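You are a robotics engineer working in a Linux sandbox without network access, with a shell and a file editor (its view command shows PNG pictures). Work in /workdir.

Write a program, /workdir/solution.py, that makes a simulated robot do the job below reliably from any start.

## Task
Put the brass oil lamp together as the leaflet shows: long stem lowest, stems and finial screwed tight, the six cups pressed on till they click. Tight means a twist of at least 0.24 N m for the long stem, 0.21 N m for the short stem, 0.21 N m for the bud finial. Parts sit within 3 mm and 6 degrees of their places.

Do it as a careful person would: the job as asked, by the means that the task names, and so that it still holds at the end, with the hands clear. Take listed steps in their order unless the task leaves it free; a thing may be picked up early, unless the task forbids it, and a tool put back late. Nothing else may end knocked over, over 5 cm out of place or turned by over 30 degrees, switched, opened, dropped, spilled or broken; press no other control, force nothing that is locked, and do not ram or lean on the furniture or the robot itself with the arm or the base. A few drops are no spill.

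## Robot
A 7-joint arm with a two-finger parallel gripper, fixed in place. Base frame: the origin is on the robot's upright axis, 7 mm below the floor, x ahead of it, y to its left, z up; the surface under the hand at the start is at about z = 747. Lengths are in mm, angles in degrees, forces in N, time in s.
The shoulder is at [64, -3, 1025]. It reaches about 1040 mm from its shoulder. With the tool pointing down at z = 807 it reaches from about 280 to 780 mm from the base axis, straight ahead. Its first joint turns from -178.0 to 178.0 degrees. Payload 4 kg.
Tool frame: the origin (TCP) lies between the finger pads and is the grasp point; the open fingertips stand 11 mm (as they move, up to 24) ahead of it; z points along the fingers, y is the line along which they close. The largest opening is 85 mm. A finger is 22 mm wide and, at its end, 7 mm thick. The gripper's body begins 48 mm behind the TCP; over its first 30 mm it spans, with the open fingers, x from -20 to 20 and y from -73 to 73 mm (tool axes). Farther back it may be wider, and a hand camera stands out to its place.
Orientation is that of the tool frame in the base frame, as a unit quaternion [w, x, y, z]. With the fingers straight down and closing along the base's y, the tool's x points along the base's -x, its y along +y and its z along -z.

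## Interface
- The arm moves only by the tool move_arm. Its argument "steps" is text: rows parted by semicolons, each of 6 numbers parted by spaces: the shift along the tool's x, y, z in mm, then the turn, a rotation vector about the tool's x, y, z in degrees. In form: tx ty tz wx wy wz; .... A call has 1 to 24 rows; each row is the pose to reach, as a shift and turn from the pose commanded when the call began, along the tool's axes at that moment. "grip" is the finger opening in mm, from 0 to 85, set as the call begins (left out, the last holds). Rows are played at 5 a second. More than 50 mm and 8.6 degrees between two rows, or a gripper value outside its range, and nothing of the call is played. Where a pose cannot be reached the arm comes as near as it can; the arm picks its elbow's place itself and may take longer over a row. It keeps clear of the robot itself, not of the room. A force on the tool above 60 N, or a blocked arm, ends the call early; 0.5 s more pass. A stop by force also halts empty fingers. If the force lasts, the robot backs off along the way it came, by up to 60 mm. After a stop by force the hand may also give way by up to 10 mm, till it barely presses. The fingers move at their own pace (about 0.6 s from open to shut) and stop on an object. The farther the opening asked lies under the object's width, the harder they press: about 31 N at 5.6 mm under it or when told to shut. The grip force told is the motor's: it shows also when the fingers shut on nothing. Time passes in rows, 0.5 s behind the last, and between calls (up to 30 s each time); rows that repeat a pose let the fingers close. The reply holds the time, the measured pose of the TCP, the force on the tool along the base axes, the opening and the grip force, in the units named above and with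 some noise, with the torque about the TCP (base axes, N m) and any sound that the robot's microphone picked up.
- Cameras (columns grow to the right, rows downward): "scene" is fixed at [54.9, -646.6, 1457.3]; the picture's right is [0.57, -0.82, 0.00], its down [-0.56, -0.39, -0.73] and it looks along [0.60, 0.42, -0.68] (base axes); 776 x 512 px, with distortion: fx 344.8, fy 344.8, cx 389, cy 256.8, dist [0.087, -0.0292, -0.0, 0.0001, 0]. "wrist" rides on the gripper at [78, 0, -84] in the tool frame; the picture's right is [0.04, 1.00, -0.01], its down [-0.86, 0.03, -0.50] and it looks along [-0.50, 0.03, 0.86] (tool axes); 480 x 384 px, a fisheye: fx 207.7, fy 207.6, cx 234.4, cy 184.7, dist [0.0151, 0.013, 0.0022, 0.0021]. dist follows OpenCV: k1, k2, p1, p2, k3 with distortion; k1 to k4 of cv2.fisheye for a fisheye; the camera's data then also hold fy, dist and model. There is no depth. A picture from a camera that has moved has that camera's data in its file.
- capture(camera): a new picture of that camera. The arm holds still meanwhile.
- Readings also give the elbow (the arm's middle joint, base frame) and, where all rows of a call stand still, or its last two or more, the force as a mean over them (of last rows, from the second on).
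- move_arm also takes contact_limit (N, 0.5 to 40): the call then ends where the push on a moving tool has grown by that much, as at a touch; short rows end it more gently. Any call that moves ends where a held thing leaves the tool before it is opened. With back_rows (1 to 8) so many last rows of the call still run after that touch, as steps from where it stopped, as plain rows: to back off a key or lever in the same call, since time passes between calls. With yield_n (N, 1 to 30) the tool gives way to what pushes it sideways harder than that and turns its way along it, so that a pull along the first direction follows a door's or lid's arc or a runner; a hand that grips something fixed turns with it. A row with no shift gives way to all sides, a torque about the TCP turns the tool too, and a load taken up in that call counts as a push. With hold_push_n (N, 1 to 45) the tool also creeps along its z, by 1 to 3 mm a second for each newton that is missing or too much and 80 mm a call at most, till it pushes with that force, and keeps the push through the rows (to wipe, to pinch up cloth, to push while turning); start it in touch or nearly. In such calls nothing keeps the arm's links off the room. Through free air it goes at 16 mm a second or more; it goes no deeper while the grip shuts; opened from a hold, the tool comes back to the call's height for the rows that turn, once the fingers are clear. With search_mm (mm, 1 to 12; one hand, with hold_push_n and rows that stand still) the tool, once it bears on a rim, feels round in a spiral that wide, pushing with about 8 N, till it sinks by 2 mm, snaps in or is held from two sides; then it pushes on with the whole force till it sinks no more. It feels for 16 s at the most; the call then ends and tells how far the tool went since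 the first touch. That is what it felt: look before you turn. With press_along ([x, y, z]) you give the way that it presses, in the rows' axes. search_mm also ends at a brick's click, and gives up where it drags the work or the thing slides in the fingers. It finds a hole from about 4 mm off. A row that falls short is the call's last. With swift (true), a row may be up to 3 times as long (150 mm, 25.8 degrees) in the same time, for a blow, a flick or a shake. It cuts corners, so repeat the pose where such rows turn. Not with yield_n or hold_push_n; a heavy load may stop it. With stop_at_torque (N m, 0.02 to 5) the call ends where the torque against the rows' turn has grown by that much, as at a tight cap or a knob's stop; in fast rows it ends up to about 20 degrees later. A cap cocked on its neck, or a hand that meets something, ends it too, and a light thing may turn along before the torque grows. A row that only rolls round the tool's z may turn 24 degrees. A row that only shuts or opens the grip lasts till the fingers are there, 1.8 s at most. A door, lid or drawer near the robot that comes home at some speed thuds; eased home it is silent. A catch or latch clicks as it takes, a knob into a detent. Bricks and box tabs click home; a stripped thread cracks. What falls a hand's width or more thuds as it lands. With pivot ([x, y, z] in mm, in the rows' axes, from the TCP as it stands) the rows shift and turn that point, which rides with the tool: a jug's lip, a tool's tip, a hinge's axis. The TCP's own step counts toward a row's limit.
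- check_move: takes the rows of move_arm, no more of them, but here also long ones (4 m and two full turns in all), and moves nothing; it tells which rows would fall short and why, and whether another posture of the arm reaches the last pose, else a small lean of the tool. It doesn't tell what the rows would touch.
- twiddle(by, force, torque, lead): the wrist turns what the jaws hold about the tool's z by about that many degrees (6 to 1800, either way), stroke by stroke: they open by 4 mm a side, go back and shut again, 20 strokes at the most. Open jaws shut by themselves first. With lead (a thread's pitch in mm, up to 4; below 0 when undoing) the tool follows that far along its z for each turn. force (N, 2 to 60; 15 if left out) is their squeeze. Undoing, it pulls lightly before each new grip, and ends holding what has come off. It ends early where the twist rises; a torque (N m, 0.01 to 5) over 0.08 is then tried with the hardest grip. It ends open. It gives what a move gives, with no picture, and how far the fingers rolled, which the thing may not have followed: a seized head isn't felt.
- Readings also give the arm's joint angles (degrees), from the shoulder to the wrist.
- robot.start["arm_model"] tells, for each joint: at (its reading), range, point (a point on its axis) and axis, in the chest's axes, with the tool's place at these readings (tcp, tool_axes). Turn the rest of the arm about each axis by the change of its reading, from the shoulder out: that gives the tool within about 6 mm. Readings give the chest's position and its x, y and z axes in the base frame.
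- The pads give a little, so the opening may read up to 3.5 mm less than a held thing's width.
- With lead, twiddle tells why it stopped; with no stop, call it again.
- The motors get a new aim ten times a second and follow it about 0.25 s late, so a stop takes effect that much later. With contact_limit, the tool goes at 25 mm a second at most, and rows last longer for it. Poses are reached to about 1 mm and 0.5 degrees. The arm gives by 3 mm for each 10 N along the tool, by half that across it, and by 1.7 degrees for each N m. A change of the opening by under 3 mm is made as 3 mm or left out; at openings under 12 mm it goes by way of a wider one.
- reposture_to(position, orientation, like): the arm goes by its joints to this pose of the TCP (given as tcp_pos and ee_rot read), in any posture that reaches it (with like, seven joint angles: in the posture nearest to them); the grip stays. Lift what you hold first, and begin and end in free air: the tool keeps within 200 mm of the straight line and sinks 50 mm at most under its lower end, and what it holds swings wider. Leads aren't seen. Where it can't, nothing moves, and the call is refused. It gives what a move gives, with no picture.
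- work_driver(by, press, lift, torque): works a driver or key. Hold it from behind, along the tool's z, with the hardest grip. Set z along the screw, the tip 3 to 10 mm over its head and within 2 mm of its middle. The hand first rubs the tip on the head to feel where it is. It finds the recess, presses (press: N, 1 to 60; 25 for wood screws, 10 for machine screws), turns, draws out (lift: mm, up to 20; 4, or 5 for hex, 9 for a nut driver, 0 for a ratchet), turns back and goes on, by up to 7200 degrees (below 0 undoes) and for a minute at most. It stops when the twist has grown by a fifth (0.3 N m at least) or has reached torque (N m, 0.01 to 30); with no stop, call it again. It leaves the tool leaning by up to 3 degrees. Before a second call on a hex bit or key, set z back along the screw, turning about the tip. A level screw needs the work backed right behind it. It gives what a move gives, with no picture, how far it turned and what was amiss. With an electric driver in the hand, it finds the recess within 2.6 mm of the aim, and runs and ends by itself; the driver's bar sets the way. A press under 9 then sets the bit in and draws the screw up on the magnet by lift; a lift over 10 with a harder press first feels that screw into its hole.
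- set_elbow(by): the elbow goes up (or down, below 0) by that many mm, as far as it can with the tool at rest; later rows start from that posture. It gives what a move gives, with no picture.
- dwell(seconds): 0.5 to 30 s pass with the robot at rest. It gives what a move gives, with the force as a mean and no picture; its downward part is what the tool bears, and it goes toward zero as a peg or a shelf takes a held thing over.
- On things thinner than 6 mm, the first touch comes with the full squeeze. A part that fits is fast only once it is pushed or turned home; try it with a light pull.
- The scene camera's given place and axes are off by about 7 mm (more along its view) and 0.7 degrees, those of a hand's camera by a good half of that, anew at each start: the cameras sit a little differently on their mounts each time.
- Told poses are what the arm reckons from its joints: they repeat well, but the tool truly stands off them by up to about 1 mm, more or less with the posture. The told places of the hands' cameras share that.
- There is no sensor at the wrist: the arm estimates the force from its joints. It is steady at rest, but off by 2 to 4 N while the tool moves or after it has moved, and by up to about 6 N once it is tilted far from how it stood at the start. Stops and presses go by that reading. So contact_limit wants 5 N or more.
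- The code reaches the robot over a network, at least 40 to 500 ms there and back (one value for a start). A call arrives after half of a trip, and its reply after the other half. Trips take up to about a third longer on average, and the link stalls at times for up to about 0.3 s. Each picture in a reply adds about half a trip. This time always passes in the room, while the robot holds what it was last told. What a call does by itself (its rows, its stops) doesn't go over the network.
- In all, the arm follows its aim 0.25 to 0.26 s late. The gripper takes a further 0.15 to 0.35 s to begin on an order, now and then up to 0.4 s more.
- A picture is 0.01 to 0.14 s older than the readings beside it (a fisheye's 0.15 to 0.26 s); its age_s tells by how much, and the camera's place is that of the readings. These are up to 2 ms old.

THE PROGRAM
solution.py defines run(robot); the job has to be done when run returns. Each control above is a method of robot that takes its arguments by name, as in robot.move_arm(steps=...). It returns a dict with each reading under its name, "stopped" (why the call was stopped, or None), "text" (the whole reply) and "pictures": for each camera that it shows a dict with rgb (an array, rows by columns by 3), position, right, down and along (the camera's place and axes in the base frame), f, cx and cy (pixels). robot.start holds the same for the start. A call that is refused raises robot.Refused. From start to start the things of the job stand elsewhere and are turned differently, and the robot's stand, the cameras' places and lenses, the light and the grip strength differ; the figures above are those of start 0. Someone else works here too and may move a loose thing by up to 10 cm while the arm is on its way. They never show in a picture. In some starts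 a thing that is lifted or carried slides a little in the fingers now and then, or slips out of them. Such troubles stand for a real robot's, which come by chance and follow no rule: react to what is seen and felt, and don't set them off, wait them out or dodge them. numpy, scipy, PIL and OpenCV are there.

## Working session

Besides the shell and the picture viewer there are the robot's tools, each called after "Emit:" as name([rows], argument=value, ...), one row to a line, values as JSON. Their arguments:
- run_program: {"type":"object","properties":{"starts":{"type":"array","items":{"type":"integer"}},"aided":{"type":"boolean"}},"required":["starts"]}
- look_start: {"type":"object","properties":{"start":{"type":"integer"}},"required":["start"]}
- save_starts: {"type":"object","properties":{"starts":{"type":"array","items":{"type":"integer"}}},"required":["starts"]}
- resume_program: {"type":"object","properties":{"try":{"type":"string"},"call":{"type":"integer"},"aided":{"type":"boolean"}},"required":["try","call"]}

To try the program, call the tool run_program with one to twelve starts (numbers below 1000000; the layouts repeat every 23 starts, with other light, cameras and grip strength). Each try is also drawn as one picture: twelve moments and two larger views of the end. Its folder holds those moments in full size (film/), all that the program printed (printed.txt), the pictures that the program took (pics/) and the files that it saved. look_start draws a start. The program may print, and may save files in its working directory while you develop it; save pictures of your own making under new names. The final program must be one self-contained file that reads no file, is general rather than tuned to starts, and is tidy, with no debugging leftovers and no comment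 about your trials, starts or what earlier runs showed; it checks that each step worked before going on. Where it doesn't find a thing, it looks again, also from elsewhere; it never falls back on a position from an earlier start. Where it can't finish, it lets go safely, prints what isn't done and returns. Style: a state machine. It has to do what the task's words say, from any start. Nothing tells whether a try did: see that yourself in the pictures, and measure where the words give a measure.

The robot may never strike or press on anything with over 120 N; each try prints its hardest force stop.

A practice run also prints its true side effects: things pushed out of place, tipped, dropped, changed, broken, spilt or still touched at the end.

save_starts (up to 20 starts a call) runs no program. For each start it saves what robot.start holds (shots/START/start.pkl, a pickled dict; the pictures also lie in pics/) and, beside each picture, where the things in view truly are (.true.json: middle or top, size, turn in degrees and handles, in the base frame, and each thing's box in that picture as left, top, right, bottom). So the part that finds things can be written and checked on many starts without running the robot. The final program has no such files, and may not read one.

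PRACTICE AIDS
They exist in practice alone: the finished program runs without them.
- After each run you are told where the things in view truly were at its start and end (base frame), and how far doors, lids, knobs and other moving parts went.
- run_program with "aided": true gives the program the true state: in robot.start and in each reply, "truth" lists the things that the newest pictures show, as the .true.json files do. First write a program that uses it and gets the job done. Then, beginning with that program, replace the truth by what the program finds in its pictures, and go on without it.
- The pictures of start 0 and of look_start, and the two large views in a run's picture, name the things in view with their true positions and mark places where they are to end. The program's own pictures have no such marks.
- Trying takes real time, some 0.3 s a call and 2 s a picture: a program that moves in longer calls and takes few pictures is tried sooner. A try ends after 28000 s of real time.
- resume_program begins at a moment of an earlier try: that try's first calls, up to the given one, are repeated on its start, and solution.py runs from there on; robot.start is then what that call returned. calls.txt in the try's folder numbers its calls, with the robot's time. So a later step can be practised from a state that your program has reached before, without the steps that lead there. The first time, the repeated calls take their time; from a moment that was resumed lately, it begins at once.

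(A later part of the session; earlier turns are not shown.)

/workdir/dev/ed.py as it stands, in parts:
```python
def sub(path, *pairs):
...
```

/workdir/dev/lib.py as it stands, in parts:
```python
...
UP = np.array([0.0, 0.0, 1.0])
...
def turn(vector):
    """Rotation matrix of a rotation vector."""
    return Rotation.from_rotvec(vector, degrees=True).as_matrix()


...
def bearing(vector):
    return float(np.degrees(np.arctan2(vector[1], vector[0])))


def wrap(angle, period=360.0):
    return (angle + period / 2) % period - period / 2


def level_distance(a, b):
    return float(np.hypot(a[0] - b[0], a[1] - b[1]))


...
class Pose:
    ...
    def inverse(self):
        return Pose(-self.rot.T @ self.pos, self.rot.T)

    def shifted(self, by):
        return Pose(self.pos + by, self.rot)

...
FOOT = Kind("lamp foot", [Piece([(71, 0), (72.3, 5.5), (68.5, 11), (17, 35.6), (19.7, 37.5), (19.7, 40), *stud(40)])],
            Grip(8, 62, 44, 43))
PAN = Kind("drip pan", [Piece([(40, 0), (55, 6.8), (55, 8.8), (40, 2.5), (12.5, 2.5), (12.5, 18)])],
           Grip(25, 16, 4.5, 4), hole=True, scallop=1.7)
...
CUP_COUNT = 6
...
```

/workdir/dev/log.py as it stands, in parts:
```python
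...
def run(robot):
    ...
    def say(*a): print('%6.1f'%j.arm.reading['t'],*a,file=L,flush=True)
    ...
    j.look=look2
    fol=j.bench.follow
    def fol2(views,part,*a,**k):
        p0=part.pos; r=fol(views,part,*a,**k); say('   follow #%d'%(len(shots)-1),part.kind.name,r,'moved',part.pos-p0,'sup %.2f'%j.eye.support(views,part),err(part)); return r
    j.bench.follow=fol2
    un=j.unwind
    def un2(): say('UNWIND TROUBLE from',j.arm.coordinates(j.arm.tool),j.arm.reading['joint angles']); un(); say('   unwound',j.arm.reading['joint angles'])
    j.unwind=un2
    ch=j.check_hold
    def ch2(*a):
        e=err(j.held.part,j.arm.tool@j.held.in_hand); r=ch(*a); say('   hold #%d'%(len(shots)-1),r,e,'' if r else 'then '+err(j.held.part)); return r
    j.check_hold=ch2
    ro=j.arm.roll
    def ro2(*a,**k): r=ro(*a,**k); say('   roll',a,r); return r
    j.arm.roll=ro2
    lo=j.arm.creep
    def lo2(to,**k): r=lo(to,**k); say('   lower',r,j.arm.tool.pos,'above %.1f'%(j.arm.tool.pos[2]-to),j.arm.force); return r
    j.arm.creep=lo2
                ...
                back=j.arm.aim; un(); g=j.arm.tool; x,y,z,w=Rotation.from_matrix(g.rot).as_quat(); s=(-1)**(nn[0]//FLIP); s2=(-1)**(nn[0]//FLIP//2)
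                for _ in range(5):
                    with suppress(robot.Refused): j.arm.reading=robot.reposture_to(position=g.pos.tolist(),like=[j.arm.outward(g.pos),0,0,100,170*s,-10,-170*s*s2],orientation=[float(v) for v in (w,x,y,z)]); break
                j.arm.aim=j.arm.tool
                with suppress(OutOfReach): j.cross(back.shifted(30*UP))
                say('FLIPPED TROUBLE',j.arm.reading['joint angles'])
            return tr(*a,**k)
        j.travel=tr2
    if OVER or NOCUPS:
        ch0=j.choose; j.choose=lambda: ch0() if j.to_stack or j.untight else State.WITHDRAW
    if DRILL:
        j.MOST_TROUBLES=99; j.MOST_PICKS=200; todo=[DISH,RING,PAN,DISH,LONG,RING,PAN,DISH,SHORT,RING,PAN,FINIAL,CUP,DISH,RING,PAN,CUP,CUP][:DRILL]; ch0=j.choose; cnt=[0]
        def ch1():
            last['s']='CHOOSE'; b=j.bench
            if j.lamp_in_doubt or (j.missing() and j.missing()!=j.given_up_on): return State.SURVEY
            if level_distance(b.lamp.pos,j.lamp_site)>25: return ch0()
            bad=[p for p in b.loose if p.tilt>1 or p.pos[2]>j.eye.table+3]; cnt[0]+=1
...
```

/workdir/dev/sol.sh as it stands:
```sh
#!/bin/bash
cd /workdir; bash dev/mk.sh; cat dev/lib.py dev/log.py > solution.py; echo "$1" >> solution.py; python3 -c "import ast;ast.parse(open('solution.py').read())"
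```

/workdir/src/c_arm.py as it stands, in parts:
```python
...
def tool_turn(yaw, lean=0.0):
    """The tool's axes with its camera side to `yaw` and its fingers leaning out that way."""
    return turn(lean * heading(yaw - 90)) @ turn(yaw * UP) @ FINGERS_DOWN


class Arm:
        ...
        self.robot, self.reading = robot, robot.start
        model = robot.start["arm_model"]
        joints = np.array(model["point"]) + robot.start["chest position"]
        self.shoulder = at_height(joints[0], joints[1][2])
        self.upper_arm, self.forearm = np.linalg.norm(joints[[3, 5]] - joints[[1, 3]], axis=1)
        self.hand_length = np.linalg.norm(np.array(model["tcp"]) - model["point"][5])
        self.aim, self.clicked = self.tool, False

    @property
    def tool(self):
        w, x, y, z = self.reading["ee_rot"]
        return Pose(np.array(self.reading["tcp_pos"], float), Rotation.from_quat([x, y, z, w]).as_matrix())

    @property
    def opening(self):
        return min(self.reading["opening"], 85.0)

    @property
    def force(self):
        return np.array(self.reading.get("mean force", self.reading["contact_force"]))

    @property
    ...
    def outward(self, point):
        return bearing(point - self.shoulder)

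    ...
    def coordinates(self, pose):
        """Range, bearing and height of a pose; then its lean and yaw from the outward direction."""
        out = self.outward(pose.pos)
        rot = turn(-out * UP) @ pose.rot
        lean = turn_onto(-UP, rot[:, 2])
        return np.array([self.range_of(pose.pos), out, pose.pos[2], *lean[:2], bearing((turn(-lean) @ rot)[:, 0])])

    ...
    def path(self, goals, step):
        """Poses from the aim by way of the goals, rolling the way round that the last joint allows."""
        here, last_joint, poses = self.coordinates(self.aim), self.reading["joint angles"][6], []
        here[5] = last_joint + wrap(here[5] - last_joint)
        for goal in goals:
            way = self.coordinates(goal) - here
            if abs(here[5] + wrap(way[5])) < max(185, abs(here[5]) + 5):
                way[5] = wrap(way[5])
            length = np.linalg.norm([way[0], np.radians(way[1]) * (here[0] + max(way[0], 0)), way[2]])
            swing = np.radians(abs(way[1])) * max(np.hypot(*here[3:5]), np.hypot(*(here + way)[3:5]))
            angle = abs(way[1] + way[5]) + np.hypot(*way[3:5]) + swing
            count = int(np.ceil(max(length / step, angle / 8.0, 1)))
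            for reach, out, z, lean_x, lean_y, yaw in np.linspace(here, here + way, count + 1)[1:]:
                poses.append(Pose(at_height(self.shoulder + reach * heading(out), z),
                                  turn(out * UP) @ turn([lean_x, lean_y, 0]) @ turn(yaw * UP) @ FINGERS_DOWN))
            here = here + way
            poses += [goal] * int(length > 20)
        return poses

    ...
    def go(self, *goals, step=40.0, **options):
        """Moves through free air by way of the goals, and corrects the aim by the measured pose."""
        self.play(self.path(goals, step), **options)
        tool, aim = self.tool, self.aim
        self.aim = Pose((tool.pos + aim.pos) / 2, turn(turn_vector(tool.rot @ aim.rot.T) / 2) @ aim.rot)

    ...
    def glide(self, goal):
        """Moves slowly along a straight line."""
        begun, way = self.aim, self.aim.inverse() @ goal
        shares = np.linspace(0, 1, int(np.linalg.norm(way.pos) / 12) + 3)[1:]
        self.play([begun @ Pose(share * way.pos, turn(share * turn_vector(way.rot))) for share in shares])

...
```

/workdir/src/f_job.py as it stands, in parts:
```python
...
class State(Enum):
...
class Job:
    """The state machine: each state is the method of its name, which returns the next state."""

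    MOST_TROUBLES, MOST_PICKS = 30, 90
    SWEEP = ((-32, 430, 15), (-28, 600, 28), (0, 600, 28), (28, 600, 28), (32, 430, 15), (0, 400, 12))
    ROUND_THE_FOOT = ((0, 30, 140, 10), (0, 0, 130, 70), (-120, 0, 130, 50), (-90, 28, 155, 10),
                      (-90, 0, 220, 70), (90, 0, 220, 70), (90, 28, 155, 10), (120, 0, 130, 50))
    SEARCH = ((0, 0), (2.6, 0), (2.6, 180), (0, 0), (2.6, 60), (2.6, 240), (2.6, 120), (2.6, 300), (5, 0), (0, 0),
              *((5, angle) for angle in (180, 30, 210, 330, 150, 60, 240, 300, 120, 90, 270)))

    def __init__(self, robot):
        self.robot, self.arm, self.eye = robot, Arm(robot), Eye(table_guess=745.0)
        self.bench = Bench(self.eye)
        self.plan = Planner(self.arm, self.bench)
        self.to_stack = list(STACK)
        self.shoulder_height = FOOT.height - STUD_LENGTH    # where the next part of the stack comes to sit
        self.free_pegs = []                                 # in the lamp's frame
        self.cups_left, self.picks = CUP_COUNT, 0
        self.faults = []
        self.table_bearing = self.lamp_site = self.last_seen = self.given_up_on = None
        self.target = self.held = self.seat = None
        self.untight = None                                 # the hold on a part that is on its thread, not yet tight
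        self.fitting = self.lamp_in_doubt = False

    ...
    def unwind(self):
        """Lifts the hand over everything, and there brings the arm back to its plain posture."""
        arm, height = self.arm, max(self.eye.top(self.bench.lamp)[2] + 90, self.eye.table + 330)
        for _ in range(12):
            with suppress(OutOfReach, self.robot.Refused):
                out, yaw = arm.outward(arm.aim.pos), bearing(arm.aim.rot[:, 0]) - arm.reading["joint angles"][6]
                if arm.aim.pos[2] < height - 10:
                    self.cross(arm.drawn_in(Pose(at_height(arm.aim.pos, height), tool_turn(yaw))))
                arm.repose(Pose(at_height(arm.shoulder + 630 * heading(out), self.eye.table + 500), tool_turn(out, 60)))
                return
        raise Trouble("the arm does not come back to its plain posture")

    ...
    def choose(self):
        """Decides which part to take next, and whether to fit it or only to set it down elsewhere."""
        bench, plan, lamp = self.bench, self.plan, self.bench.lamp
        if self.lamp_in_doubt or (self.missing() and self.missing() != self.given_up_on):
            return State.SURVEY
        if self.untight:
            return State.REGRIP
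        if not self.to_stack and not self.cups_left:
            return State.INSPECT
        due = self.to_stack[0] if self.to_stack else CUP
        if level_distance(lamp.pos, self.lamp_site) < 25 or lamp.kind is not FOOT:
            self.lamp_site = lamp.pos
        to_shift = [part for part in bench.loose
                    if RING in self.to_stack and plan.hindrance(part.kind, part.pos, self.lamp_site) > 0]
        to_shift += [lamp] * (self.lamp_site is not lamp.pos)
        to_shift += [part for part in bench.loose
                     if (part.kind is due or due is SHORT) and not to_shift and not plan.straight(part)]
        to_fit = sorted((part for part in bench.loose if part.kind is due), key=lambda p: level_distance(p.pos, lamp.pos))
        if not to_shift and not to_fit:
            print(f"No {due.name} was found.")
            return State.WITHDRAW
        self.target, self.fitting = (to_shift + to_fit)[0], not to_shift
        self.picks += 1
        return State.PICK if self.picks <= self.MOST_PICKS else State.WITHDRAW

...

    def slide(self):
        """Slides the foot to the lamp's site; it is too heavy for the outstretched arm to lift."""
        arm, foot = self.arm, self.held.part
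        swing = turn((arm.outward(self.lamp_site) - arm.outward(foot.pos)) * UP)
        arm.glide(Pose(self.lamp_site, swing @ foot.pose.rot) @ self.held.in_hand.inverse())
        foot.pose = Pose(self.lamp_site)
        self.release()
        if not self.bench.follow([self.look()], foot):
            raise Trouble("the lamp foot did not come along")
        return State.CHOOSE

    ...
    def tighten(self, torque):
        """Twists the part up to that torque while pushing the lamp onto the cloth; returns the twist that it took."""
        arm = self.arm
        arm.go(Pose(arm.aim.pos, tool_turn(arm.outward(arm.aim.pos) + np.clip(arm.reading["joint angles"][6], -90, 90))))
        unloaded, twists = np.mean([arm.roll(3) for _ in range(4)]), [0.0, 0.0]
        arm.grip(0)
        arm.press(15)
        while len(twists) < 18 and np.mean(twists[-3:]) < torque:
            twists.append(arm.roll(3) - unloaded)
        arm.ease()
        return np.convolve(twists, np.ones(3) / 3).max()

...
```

```bash
cd /workdir && python3 - <<'E'
exec(open('dev/ed.py').read())
sub('src/f_job.py',
(('    def slide(self):','        foot.pose = Pose(self.lamp_site)'),'''    def slide(self):
        """Slides the foot to the lamp's site, bearing as much of its weight as the outstretched arm can."""
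        arm, foot = self.arm, self.held.part
        self.slides += 1
        swing = turn((arm.outward(self.lamp_site) - arm.outward(foot.pos)) * UP)
        goal = Pose(self.lamp_site, swing @ foot.pose.rot) @ self.held.in_hand.inverse()
        for pose in (arm.aim.shifted(7 * UP), goal.shifted(7 * UP), goal):
            arm.glide(pose)
'''),
('MOST_TROUBLES, MOST_PICKS = 30, 90','MOST_TROUBLES, MOST_PICKS, MOST_SLIDES = 30, 90, 6'),
('self.cups_left, self.picks = CUP_COUNT, 0','self.cups_left, self.picks, self.slides = CUP_COUNT, 0, 0'),
('< 25 or lamp.kind is not FOOT:','< 25 or lamp.kind is not FOOT or self.slides == self.MOST_SLIDES:'),
('''        to_fit = sorted((part for part in bench.loose if part.kind is due), key=lambda p: level_distance(p.pos, lamp.pos))
''','''        to_fit = [part for part in bench.loose if part.kind is due]
        to_fit.sort(key=lambda part: level_distance(part.pos, lamp.pos))
'''),
('''        arm.go(Pose(arm.aim.pos, tool_turn(arm.outward(arm.aim.pos) + np.clip(arm.reading["joint angles"][6], -90, 90))))
''','''        arm.go(Pose(arm.aim.pos, tool_turn(arm.outward(arm.aim.pos) + np.clip(arm.last_joint, -90, 90))))
'''),
('bearing(arm.aim.rot[:, 0]) - arm.reading["joint angles"][6]','bearing(arm.aim.rot[:, 0]) - arm.last_joint'))
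sub('src/c_arm.py',('''    @property
    def elbow_sag(self):''','''    @property
    def last_joint(self):
        return self.reading["joint angles"][6]

    @property
    def elbow_sag(self):'''),
('''        here, last_joint, poses = self.coordinates(self.aim), self.reading["joint angles"][6], []
        here[5] = last_joint + wrap(here[5] - last_joint)
''','''        here, poses = self.coordinates(self.aim), []
        here[5] = self.last_joint + wrap(here[5] - self.last_joint)
'''))
sub('dev/log.py',("    ch=j.check_hold\n","""    gl=j.arm.glide
    def gl2(p): gl(p); say('   glide',j.arm.tool.pos-p.pos,j.arm.coordinates(j.arm.tool),j.arm.force)
    j.arm.glide=gl2
    ch=j.check_hold
"""),("    if OVER or NOCUPS:","""    if NOCUPS==2:
        ch0=j.choose; j.choose=lambda: ch0() if PAN in j.to_stack else State.WITHDRAW
    elif OVER or NOCUPS:"""))
E
bash dev/sol.sh "NOCUPS=2"; grep -E "twiddle|roll|press|SCREW" runs/042_start71/log.txt | awk '/roll/{printf "%s ",$NF; next}{print substr($0,1,150)}' | head -40
```

```text
 170.3    press [0. 0. 0.] aim [-0.7 -0.9 -6.9] F [-1.8 -2.6  9.8] False
0.23  236.8    twiddle 800.0 None [443.1 342.9 851.9] [   0.3   -0.3 -169.9] [63.6, 42.5, 37.3, 89.9, -29.5, 57.4, -145.6] 
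 278.1    twiddle 167.0 the twist at the wrist rose to the torque asked for [441.7 343.5 850.2] [  0.2   0.1 -42.1] [35.9, 39.6, -9.5, 88.4, 7.3, 52.7
0.11 0.15 0.08 0.01  288.8    press [ 0.   0.  -0.1] aim [-1.3 -0.7 -9.8] F [-2.3 -0.7 14.4] False
0.19 0.17 0.1 0.38 0.55 0.63 0.69 0.59 0.6 0.47 0.4 0.36 0.28 0.23 0.47 0.56  309.1 SCREW [ 513.5   42.   845.6    0.1   -0.4 -106.9] open 29.6 j3,7 [8.7, -7.1, -100.8]
 435.4    press [-0.1 -0.1 -0.1] aim [-0.8 -0.9 -6.7] F [ 0.5 -1.   7.9] False
0.23  499.3    twiddle 734.0 None [441.5 343.4 925.1] [  -0.6    0.1 -104.1] [54.0, 34.1, 19.4, 83.6, -11.2, 64.3, -94.9] 
0.16 0.13 0.16 0.14  509.6    press [-0.1 -0.1 -0.1] aim [-0.7 -0.7 -9. ] F [-0.6 -0.3 12.3] False
0.22 0.2 0.2 0.24 0.2 0.19 0.21 0.21 0.18 0.12 0.13 0.24 0.25 0.24 0.22 0.15  558.1    twiddle 163.0 the twist at the wrist rose to the torque asked for [441.9 343.5 923.6] [  0.   -0.  -21.8] [39.9, 33.8, -3.1, 83.1, 1.9, 63.2
0.14 0.16 0.28 0.21  568.2    press [-0.1 -0.1  0. ] aim [-1.1 -1.1 -9.2] F [-1.6 -3.1 12.8] False
0.47 0.42 0.25 0.23 0.33 0.46 0.48 0.61 0.69 0.67 0.54 0.57 0.43 0.52 0.46 0.33  587.8 SCREW [513.6  41.9 919.4  -0.2  -0.2 -83.1] open 25.5 j3,7 [12.4, -7.5, -76.8]
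 665.9    press [-0.1 -0.1  0. ] aim [-0.6 -0.4 -5. ] F [-1.2  0.5  7.2] False
0.13  732.3    twiddle 800.0 None [442.  343.7 967.2] [   0.1    0.4 -169.9] [62.0, 34.0, 34.8, 79.2, -19.6, 73.2, -153.9] 
 794.8    twiddle 800.0 None [442.  344.1 965.1] [   0.    -0.  -170.5] [62.9, 34.0, 36.0, 80.0, -20.2, 72.4, -154.0] 
 828.8    twiddle 360.0 None [441.3 343.8 964.1] [ -0.    0.4 -90.2] [52.6, 32.1, 17.9, 79.1, -9.9, 70.8, -82.1] 
0.19 0.13 0.07 0.04  839.0    press [-0.1 -0.1  0.2] aim [-1.4 -1.  -8.4] F [-1.7 -1.7 12.7] False
0.1 0.04 0.09 0.05 0.06 0.05 -0.02 0.04 0.12 0.05 -0.03 0.04 -0.05 0.01 0.09 0.08  885.4    twiddle 149.0 the twist at the wrist rose to the torque asked for [441.7 343.9 963.5] [-0.3 -0.  -8.7] [40.1, 31.6, -3.1, 79.1, 2.0, 69.4, -
0.15 0.13 0.11 0.16  895.5    press [-0.2  0.   0. ] aim [-1.1 -0.9 -9. ] F [-1.5 -1.4 13.8] False
0.35 0.37 0.22 0.11 0.3 0.42 0.48 0.61 0.51 0.45 0.36 0.25 0.27 0.17 0.15 0.16  914.6 SCREW [513.8  42.  958.3  -0.3  -0.  -70.4] open 26.4 j3,7 [11.4, -6.2, -65.3]
 958.4    press [-0.4 -0.4 -2.7] aim [ -1.8  -2.2 -15.1] F [-1.7 -2.4 16.5] True
 996.4    press [-0.1 -0.3 -2.4] aim [ -1.7  -2.  -15.2] F [-0.7 -2.4 18.4] True
1044.9    press [ 0.2  0.4 -6.9] aim [ -3.   -1.4 -20. ] F [-1.3  1.3 18.8] False
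1058.8    press [-0.4  0.  -1.5] aim [ -2.9  -1.6 -15. ] F [-2.6 -1.  21.6] True
1169.3    press [-0.4  0.2 -5.4] aim [ -1.1  -1.7 -15.1] F [-0.4 -1.5 15.3] False
1182.9    press [-0.3  0.4 -1.3] aim [ -1.8  -1.4 -15. ] F [-1.7 -4.1 25.4] True
1230.9    press [-0.2  0.6 -1.2] aim [-0.6 -0.6 -5.2] F [-1.8 -0.9  7.3] True
1273.5    press [ 0.  -0.2 -1.6] aim [ -1.4  -1.2 -10.1] F [-1.1 -1.3 16.7] True
```

Emit:
run_program(starts=[73,55,70,77,79,80], aided=true)

```text
start 73: the program ran to its end; ended at 277 s after 194 calls; force stops 0; side effects: none; picture: runs/044_start73/film.png
truly, at the start (base frame, mm): lamp foot middle [608.0, 270.0, 774.0], turned -88.0 degrees; drip pan middle [526.0, 484.0, 748.0], turned -78.0 degrees; branch ring middle [701.0, 483.0, 748.0], turned -67.0 degrees; crown dish middle [463.0, 121.0, 748.0], turned -47.0 degrees; long stem middle [605.0, 667.0, 785.0], turned -87.0 degrees; short stem middle [676.0, -13.0, 777.0], turned -79.0 degrees; bud finial middle [394.0, 558.0, 767.0], turned -89.0 degrees; oil cup middle [419.0, 268.0, 752.0], turned -106.0 degrees; oil cup middle [750.0, 207.0, 752.0], turned -95.0 degrees; oil cup middle [494.0, -52.0, 752.0], turned -131.0 degrees; oil cup middle [606.0, 142.0, 752.0], turned -89.0 degrees; oil cup middle [657.0, 68.0, 752.0], turned -93.0 degrees; oil cup middle [607.0, -18.0, 752.0], turned -94.0 degrees
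truly, at the end (base frame, mm): lamp foot middle [526.0, 298.0, 774.0], turned -68.0 degrees; drip pan middle [527.0, 298.0, 789.0], turned -90.0 degrees; branch ring middle [701.0, 483.0, 748.0], turned -67.0 degrees; crown dish middle [463.0, 121.0, 748.0], turned -47.0 degrees; long stem middle [605.0, 667.0, 785.0], turned -87.0 degrees; short stem middle [676.0, -13.0, 777.0], turned -79.0 degrees; bud finial middle [394.0, 558.0, 767.0], turned -89.0 degrees; oil cup middle [330.0, 410.0, 752.0], turned -88.0 degrees; oil cup middle [750.0, 207.0, 752.0], turned -95.0 degrees; oil cup middle [494.0, -52.0, 752.0], turned -131.0 degrees; oil cup middle [606.0, 142.0, 752.0], turned -89.0 degrees; oil cup middle [657.0, 68.0, 752.0], turned -93.0 degrees; oil cup middle [607.0, -18.0, 752.0], turned -94.0 degrees
SLIDE: stopped in row 11: the arm was blocked; the commanded pose is now the measured one
SLIDE: stopped in row 10: the arm was blocked; the commanded pose is now the measured one
SLIDE: stopped in row 8: the arm was blocked; the commanded pose is now the measured one
SLIDE: stopped in row 7: the arm was blocked; the commanded pose is now the measured one
SLIDE: stopped in row 6: the arm was blocked; the commanded pose is now the measured one
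Not done: the long stem is not on; the branch ring is not on; the short stem is not on; the crown dish is not on; the bud finial is not on; 6 of the cups are not on

start 55: the program ran to its end; ended at 140 s after 90 calls; force stops 0; side effects: none; picture: runs/044_start55/film.png
truly, at the start (base frame, mm): lamp foot middle [672.0, 200.0, 765.0], turned -74.0 degrees; drip pan middle [792.0, 392.0, 740.0], turned -77.0 degrees; branch ring middle [502.0, 344.0, 740.0], turned 37.0 degrees; crown dish middle [783.0, 9.0, 740.0], turned -102.0 degrees; long stem middle [699.0, -110.0, 776.0], turned -108.0 degrees; short stem middle [586.0, 492.0, 768.0], turned -91.0 degrees; bud finial middle [768.0, 527.0, 759.0], turned -67.0 degrees; oil cup middle [558.0, 66.0, 745.0], turned -100.0 degrees; oil cup middle [421.0, 48.0, 745.0], turned -66.0 degrees; oil cup middle [521.0, -9.0, 745.0], turned -111.0 degrees; oil cup middle [692.0, 58.0, 745.0], turned -74.0 degrees; oil cup middle [614.0, -9.0, 745.0], turned -74.0 degrees; oil cup middle [670.0, -6.0, 745.0], turned -80.0 degrees
truly, at the end (base frame, mm): lamp foot middle [550.0, 169.0, 765.0], turned -74.0 degrees; drip pan middle [549.0, 170.0, 780.0], turned -84.0 degrees; branch ring middle [502.0, 344.0, 740.0], turned 37.0 degrees; crown dish middle [783.0, 9.0, 740.0], turned -102.0 degrees; long stem middle [699.0, -110.0, 776.0], turned -108.0 degrees; short stem middle [586.0, 492.0, 768.0], turned -91.0 degrees; bud finial middle [768.0, 527.0, 759.0], turned -67.0 degrees; oil cup middle [569.0, -70.0, 745.0], turned -118.0 degrees; oil cup middle [421.0, 48.0, 745.0], turned -66.0 degrees; oil cup middle [521.0, -9.0, 745.0], turned -111.0 degrees; oil cup middle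 [692.0, 58.0, 745.0], turned -74.0 degrees; oil cup middle [614.0, -9.0, 745.0], turned -74.0 degrees; oil cup middle [670.0, -6.0, 745.0], turned -80.0 degrees
Not done: the long stem is not on; the branch ring is not on; the short stem is not on; the crown dish is not on; the bud finial is not on; 6 of the cups are not on

start 70: the program ran to its end; ended at 117 s after 75 calls; force stops 0; side effects: none; picture: runs/044_start70/film.png
truly, at the start (base frame, mm): lamp foot middle [614.0, 313.0, 775.0], turned -90.0 degrees; drip pan middle [529.0, 455.0, 750.0], turned -98.0 degrees; branch ring middle [747.0, 504.0, 750.0], turned -80.0 degrees; crown dish middle [697.0, 98.0, 750.0], turned -105.0 degrees; long stem middle [721.0, 36.0, 786.0], turned -127.0 degrees; short stem middle [662.0, 585.0, 778.0], turned -125.0 degrees; bud finial middle [463.0, 556.0, 769.0], turned -71.0 degrees; oil cup middle [476.0, 218.0, 755.0], turned -87.0 degrees; oil cup middle [510.0, 82.0, 755.0], turned -101.0 degrees; oil cup middle [499.0, -38.0, 755.0], turned -91.0 degrees; oil cup middle [600.0, 172.0, 755.0], turned -94.0 degrees; oil cup middle [599.0, 49.0, 755.0], turned -119.0 degrees; oil cup middle [759.0, -44.0, 755.0], turned -50.0 degrees
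truly, at the end (base frame, mm): lamp foot middle [480.0, 299.0, 775.0], turned -84.0 degrees; drip pan middle [481.0, 300.0, 790.0], turned -104.0 degrees; branch ring middle [747.0, 504.0, 750.0], turned -80.0 degrees; crown dish middle [697.0, 98.0, 750.0], turned -105.0 degrees; long stem middle [721.0, 36.0, 786.0], turned -127.0 degrees; short stem middle [662.0, 585.0, 778.0], turned -125.0 degrees; bud finial middle [463.0, 556.0, 769.0], turned -71.0 degrees; oil cup middle [680.0, 190.0, 755.0], turned -98.0 degrees; oil cup middle [510.0, 82.0, 755.0], turned -101.0 degrees; oil cup middle [499.0, -38.0, 755.0], turned -91.0 degrees; oil cup middle [600.0, 172.0, 755.0], turned -94.0 degrees; oil cup middle [599.0, 49.0, 755.0], turned -119.0 degrees; oil cup middle [759.0, -44.0, 755.0], turned -50.0 degrees
Not done: the long stem is not on; the branch ring is not on; the short stem is not on; the crown dish is not on; the bud finial is not on; 6 of the cups are not on

start 77: the program ran to its end; ended at 177 s after 86 calls; force stops 0; side effects: none; picture: runs/044_start77/film.png
truly, at the start (base frame, mm): lamp foot middle [649.0, 384.0, 780.0], turned -93.0 degrees; drip pan middle [449.0, 619.0, 753.0], turned -66.0 degrees; branch ring middle [629.0, 628.0, 753.0], turned -76.0 degrees; crown dish middle [699.0, 225.0, 753.0], turned -94.0 degrees; long stem middle [326.0, 562.0, 792.0], turned -56.0 degrees; short stem middle [728.0, 127.0, 783.0], turned -116.0 degrees; bud finial middle [413.0, 778.0, 774.0], turned -57.0 degrees; oil cup middle [433.0, 314.0, 758.0], turned -60.0 degrees; oil cup middle [485.0, 262.0, 758.0], turned -59.0 degrees; oil cup middle [430.0, 174.0, 758.0], turned -96.0 degrees; oil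 cup middle [596.0, 243.0, 758.0], turned -72.0 degrees; oil cup middle [525.0, 121.0, 758.0], turned -111.0 degrees; oil cup middle [704.0, 71.0, 758.0], turned -39.0 degrees
truly, at the end (base frame, mm): lamp foot middle [381.0, 400.0, 780.0], turned -75.0 degrees; drip pan middle [381.0, 400.0, 796.0], turned -76.0 degrees; branch ring middle [629.0, 628.0, 753.0], turned -76.0 degrees; crown dish middle [699.0, 225.0, 753.0], turned -94.0 degrees; long stem middle [326.0, 562.0, 792.0], turned -56.0 degrees; short stem middle [728.0, 127.0, 783.0], turned -116.0 degrees; bud finial middle [413.0, 778.0, 774.0], turned -57.0 degrees; oil cup middle [450.0, 90.0, 758.0], turned -62.0 degrees; oil cup middle [485.0, 262.0, 758.0], turned -59.0 degrees; oil cup middle [430.0, 174.0, 758.0], turned -96.0 degrees; oil cup middle [596.0, 243.0, 758.0], turned -72.0 degrees; oil cup middle [525.0, 121.0, 758.0], turned -111.0 degrees; oil cup middle [704.0, 71.0, 758.0], turned -39.0 degrees
Not done: the long stem is not on; the branch ring is not on; the short stem is not on; the crown dish is not on; the bud finial is not on; 6 of the cups are not on

start 79: the program ran to its end; ended at 149 s after 90 calls; force stops 0; side effects: none; picture: runs/044_start79/film.png
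truly, at the start (base frame, mm): lamp foot middle [510.0, 370.0, 778.0], turned -74.0 degrees; drip pan middle [610.0, 629.0, 752.0], turned -79.0 degrees; branch ring middle [470.0, 568.0, 752.0], turned -81.0 degrees; crown dish middle [404.0, 88.0, 752.0], turned -85.0 degrees; long stem middle [401.0, 683.0, 789.0], turned -96.0 degrees; short stem middle [593.0, 775.0, 781.0], turned -87.0 degrees; bud finial middle [743.0, 167.0, 772.0], turned -71.0 degrees; oil cup middle [398.0, 249.0, 757.0], turned -78.0 degrees; oil cup middle [511.0, 178.0, 757.0], turned -73.0 degrees; oil cup middle [561.0, 256.0, 757.0], turned -106.0 degrees; oil cup middle [655.0, 238.0, 757.0], turned -58.0 degrees; oil cup middle [545.0, 118.0, 757.0], turned -93.0 degrees; oil cup middle [533.0, 34.0, 757.0], turned -100.0 degrees
truly, at the end (base frame, mm): lamp foot middle [360.0, 419.0, 778.0], turned -56.0 degrees; drip pan middle [361.0, 419.0, 793.0], turned -73.0 degrees; branch ring middle [448.0, 617.0, 752.0], turned -82.0 degrees; crown dish middle [404.0, 88.0, 752.0], turned -85.0 degrees; long stem middle [401.0, 683.0, 789.0], turned -96.0 degrees; short stem middle [593.0, 775.0, 781.0], turned -87.0 degrees; bud finial middle [743.0, 167.0, 772.0], turned -71.0 degrees; oil cup middle [398.0, 249.0, 757.0], turned -78.0 degrees; oil cup middle [511.0, 178.0, 757.0], turned -73.0 degrees; oil cup middle [561.0, 256.0, 757.0], turned -106.0 degrees; oil cup middle [655.0, 238.0, 757.0], turned -58.0 degrees; oil cup middle [545.0, 118.0, 757.0], turned -93.0 degrees; oil cup middle [533.0, 34.0, 757.0], turned -100.0 degrees
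Not done: the long stem is not on; the branch ring is not on; the short stem is not on; the crown dish is not on; the bud finial is not on; 6 of the cups are not on

start 80: the program ran to its end; ended at 123 s after 74 calls; force stops 0; side effects: none; picture: runs/044_start80/film.png
truly, at the start (base frame, mm): lamp foot middle [336.0, -542.0, 766.0], turned -135.0 degrees; drip pan middle [603.0, -465.0, 742.0], turned -131.0 degrees; branch ring middle [371.0, -283.0, 742.0], turned 178.0 degrees; crown dish middle [234.0, -680.0, 742.0], turned -121.0 degrees; long stem middle [288.0, -800.0, 777.0], turned -122.0 degrees; short stem middle [467.0, -224.0, 769.0], turned -110.0 degrees; bud finial middle [713.0, -315.0, 761.0], turned -175.0 degrees; oil cup middle [276.0, -730.0, 746.0], turned -113.0 degrees; oil cup middle [107.0, -517.0, 746.0], turned -137.0 degrees; oil cup middle [109.0, -650.0, 746.0], turned -123.0 degrees; oil cup middle [167.0, -580.0, 746.0], turned -153.0 degrees; oil cup middle [265.0, -401.0, 746.0], turned -173.0 degrees; oil cup middle [29.0, -689.0, 746.0], turned -114.0 degrees
truly, at the end (base frame, mm): lamp foot middle [301.0, -461.0, 766.0], turned -134.0 degrees; drip pan middle [301.0, -462.0, 781.0], turned -151.0 degrees; branch ring middle [371.0, -283.0, 742.0], turned 178.0 degrees; crown dish middle [234.0, -680.0, 742.0], turned -121.0 degrees; long stem middle [288.0, -800.0, 777.0], turned -122.0 degrees; short stem middle [467.0, -224.0, 769.0], turned -110.0 degrees; bud finial middle [713.0, -315.0, 761.0], turned -175.0 degrees; oil cup middle [276.0, -730.0, 746.0], turned -113.0 degrees; oil cup middle [107.0, -517.0, 746.0], turned -137.0 degrees; oil cup middle [109.0, -650.0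, 746.0], turned -123.0 degrees; oil cup middle [167.0, -580.0, 746.0], turned -153.0 degrees; oil cup middle [121.0, -400.0, 746.0], turned 170.0 degrees; oil cup middle [29.0, -689.0, 746.0], turned -114.0 degrees
Not done: the long stem is not on; the branch ring is not on; the short stem is not on; the crown dish is not on; the bud finial is not on; 6 of the cups are not on
```

```bash
cd /workdir; ls runs | tail -8; for d in runs/044_*; do echo == $d; grep -i "glide" $d/log.txt | head -12; done; wc -l src/*.py
```

```text
042_start78
043_start73
044_start55
044_start70
044_start73
044_start77
044_start79
044_start80
== runs/044_start55
  83.2    glide [-1.2 -0.  -7.3] [643.7  18.2 800.5  -0.1   0.4   0. ] [ -0.1   1.6 -11.5]
  86.2    glide [ 0.4  1.5 -4.5] [519.7  19.3 803.1  -0.2   0.2  -0.4] [  0.7   2.3 -13.2]
  87.2    glide [0.2 0.5 0. ] [519.1  19.2 800.6  -0.2   0.   -0.4] [-5.1  1.1 -2.5]
== runs/044_start70
  81.3    glide [-0.8 -1.5 -6.8] [635.3  29.4 810.4   0.1   0.2   0.2] [  2.6  -0.9 -11.9]
  84.4    glide [-0.6 -0.4 -6.5] [515.4  35.5 810.6  -0.    0.3  -0.2] [  3.   -1.9 -17. ]
  85.4    glide [-0.1 -0.4  0. ] [515.8  35.5 810.1   0.    0.1  -0.2] [ 1.3 -3.3 -1.6]
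== runs/044_start73
  82.3    glide [ 0.3  0.  -6.6] [610.5  26.2 810.8  -0.2  -0.3   0.3] [ 5.5  2.  -9.7]
 113.7    glide [-0.  -0.3 -6.5] [599.1  28.4 810.9   0.2  -0.1   0.1] [ 3.9  2.2 -8.8]
 146.3    glide [ 0.2  0.6 -7.1] [586.4  29.6 810.3   0.2  -0.3   0. ] [ 4.6  2.4 -9.2]
 177.2    glide [-0.3 -0.3 -7. ] [574.3  29.6 810.4  -0.1   0.   -0.3] [ 4.   1.9 -8.8]
 208.4    glide [-0.2  0.  -7.4] [565.2  30.4 810.   -0.1  -0.1  -0.1] [  4.1   2.9 -10.7]
 238.5    glide [-0.2  0.  -6.8] [553.4  31.4 810.6   0.2   0.2  -0.1] [  4.8   3.6 -10.4]
 240.1    glide [28.2  4.   1.3] [544.5  32.7 818.9  -1.7  -4.5   1.2] [ 31.8   7.4 -11.4]
 241.1    glide [30.9  5.9  4.1] [547.8  32.7 814.7  -1.4  -4.9   1. ] [29.6  9.4 -5.4]
== runs/044_start77
 107.5    glide [-1.1  0.1 -4.8] [701.5  33.1 818.8  -0.    0.3  -0. ] [-0.5 -0.8 -9.8]
 113.3    glide [ 0.4 -0.2  0.3] [512.5  51.3 823.8   0.1  -0.   -0.1] [ 0.4 -1.7 -8.9]
 114.7    glide [ 0.1 -0.   0.1] [512.5  51.3 816.6   0.    0.1  -0.3] [ 0.7 -0.6 -9.3]
== runs/044_start79
  68.1    glide [-0.4 -0.5 -4.6] [583.3  39.4 816.1  -0.1   0.1  -0.4] [  2.7  -2.  -10. ]
  71.8    glide [-0.3 -0.2 -0.2] [516.2  54.5 820.2  -0.3   0.   -0.4] [  3.9  -1.1 -11.4]
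  72.9    glide [0.4 0.1 4.5] [516.9  54.4 817.9  -0.2  -0.   -0.4] [ 4.4 -2.9 -0.3]
== runs/044_start80
  82.9    glide [-0.6  1.2 -5.9] [606.4 -63.1 804.1   0.1   0.2  -0.1] [ -0.2  -1.8 -12.9]
  86.2    glide [-0.6 -0.5  0.3] [519.  -62.5 810.6   0.   -0.    0.3] [ -0.7  -0.7 -12.8]
  87.3    glide [-0.3  0.3  0.8] [518.4 -62.5 804.1   0.   -0.    0.2] [  0.2  -1.5 -12.7]
  280 src/a_shapes.py
  314 src/b_vision.py
  244 src/c_arm.py
  139 src/d_find.py
  179 src/e_plan.py
  525 src/f_job.py
 1681 total
```

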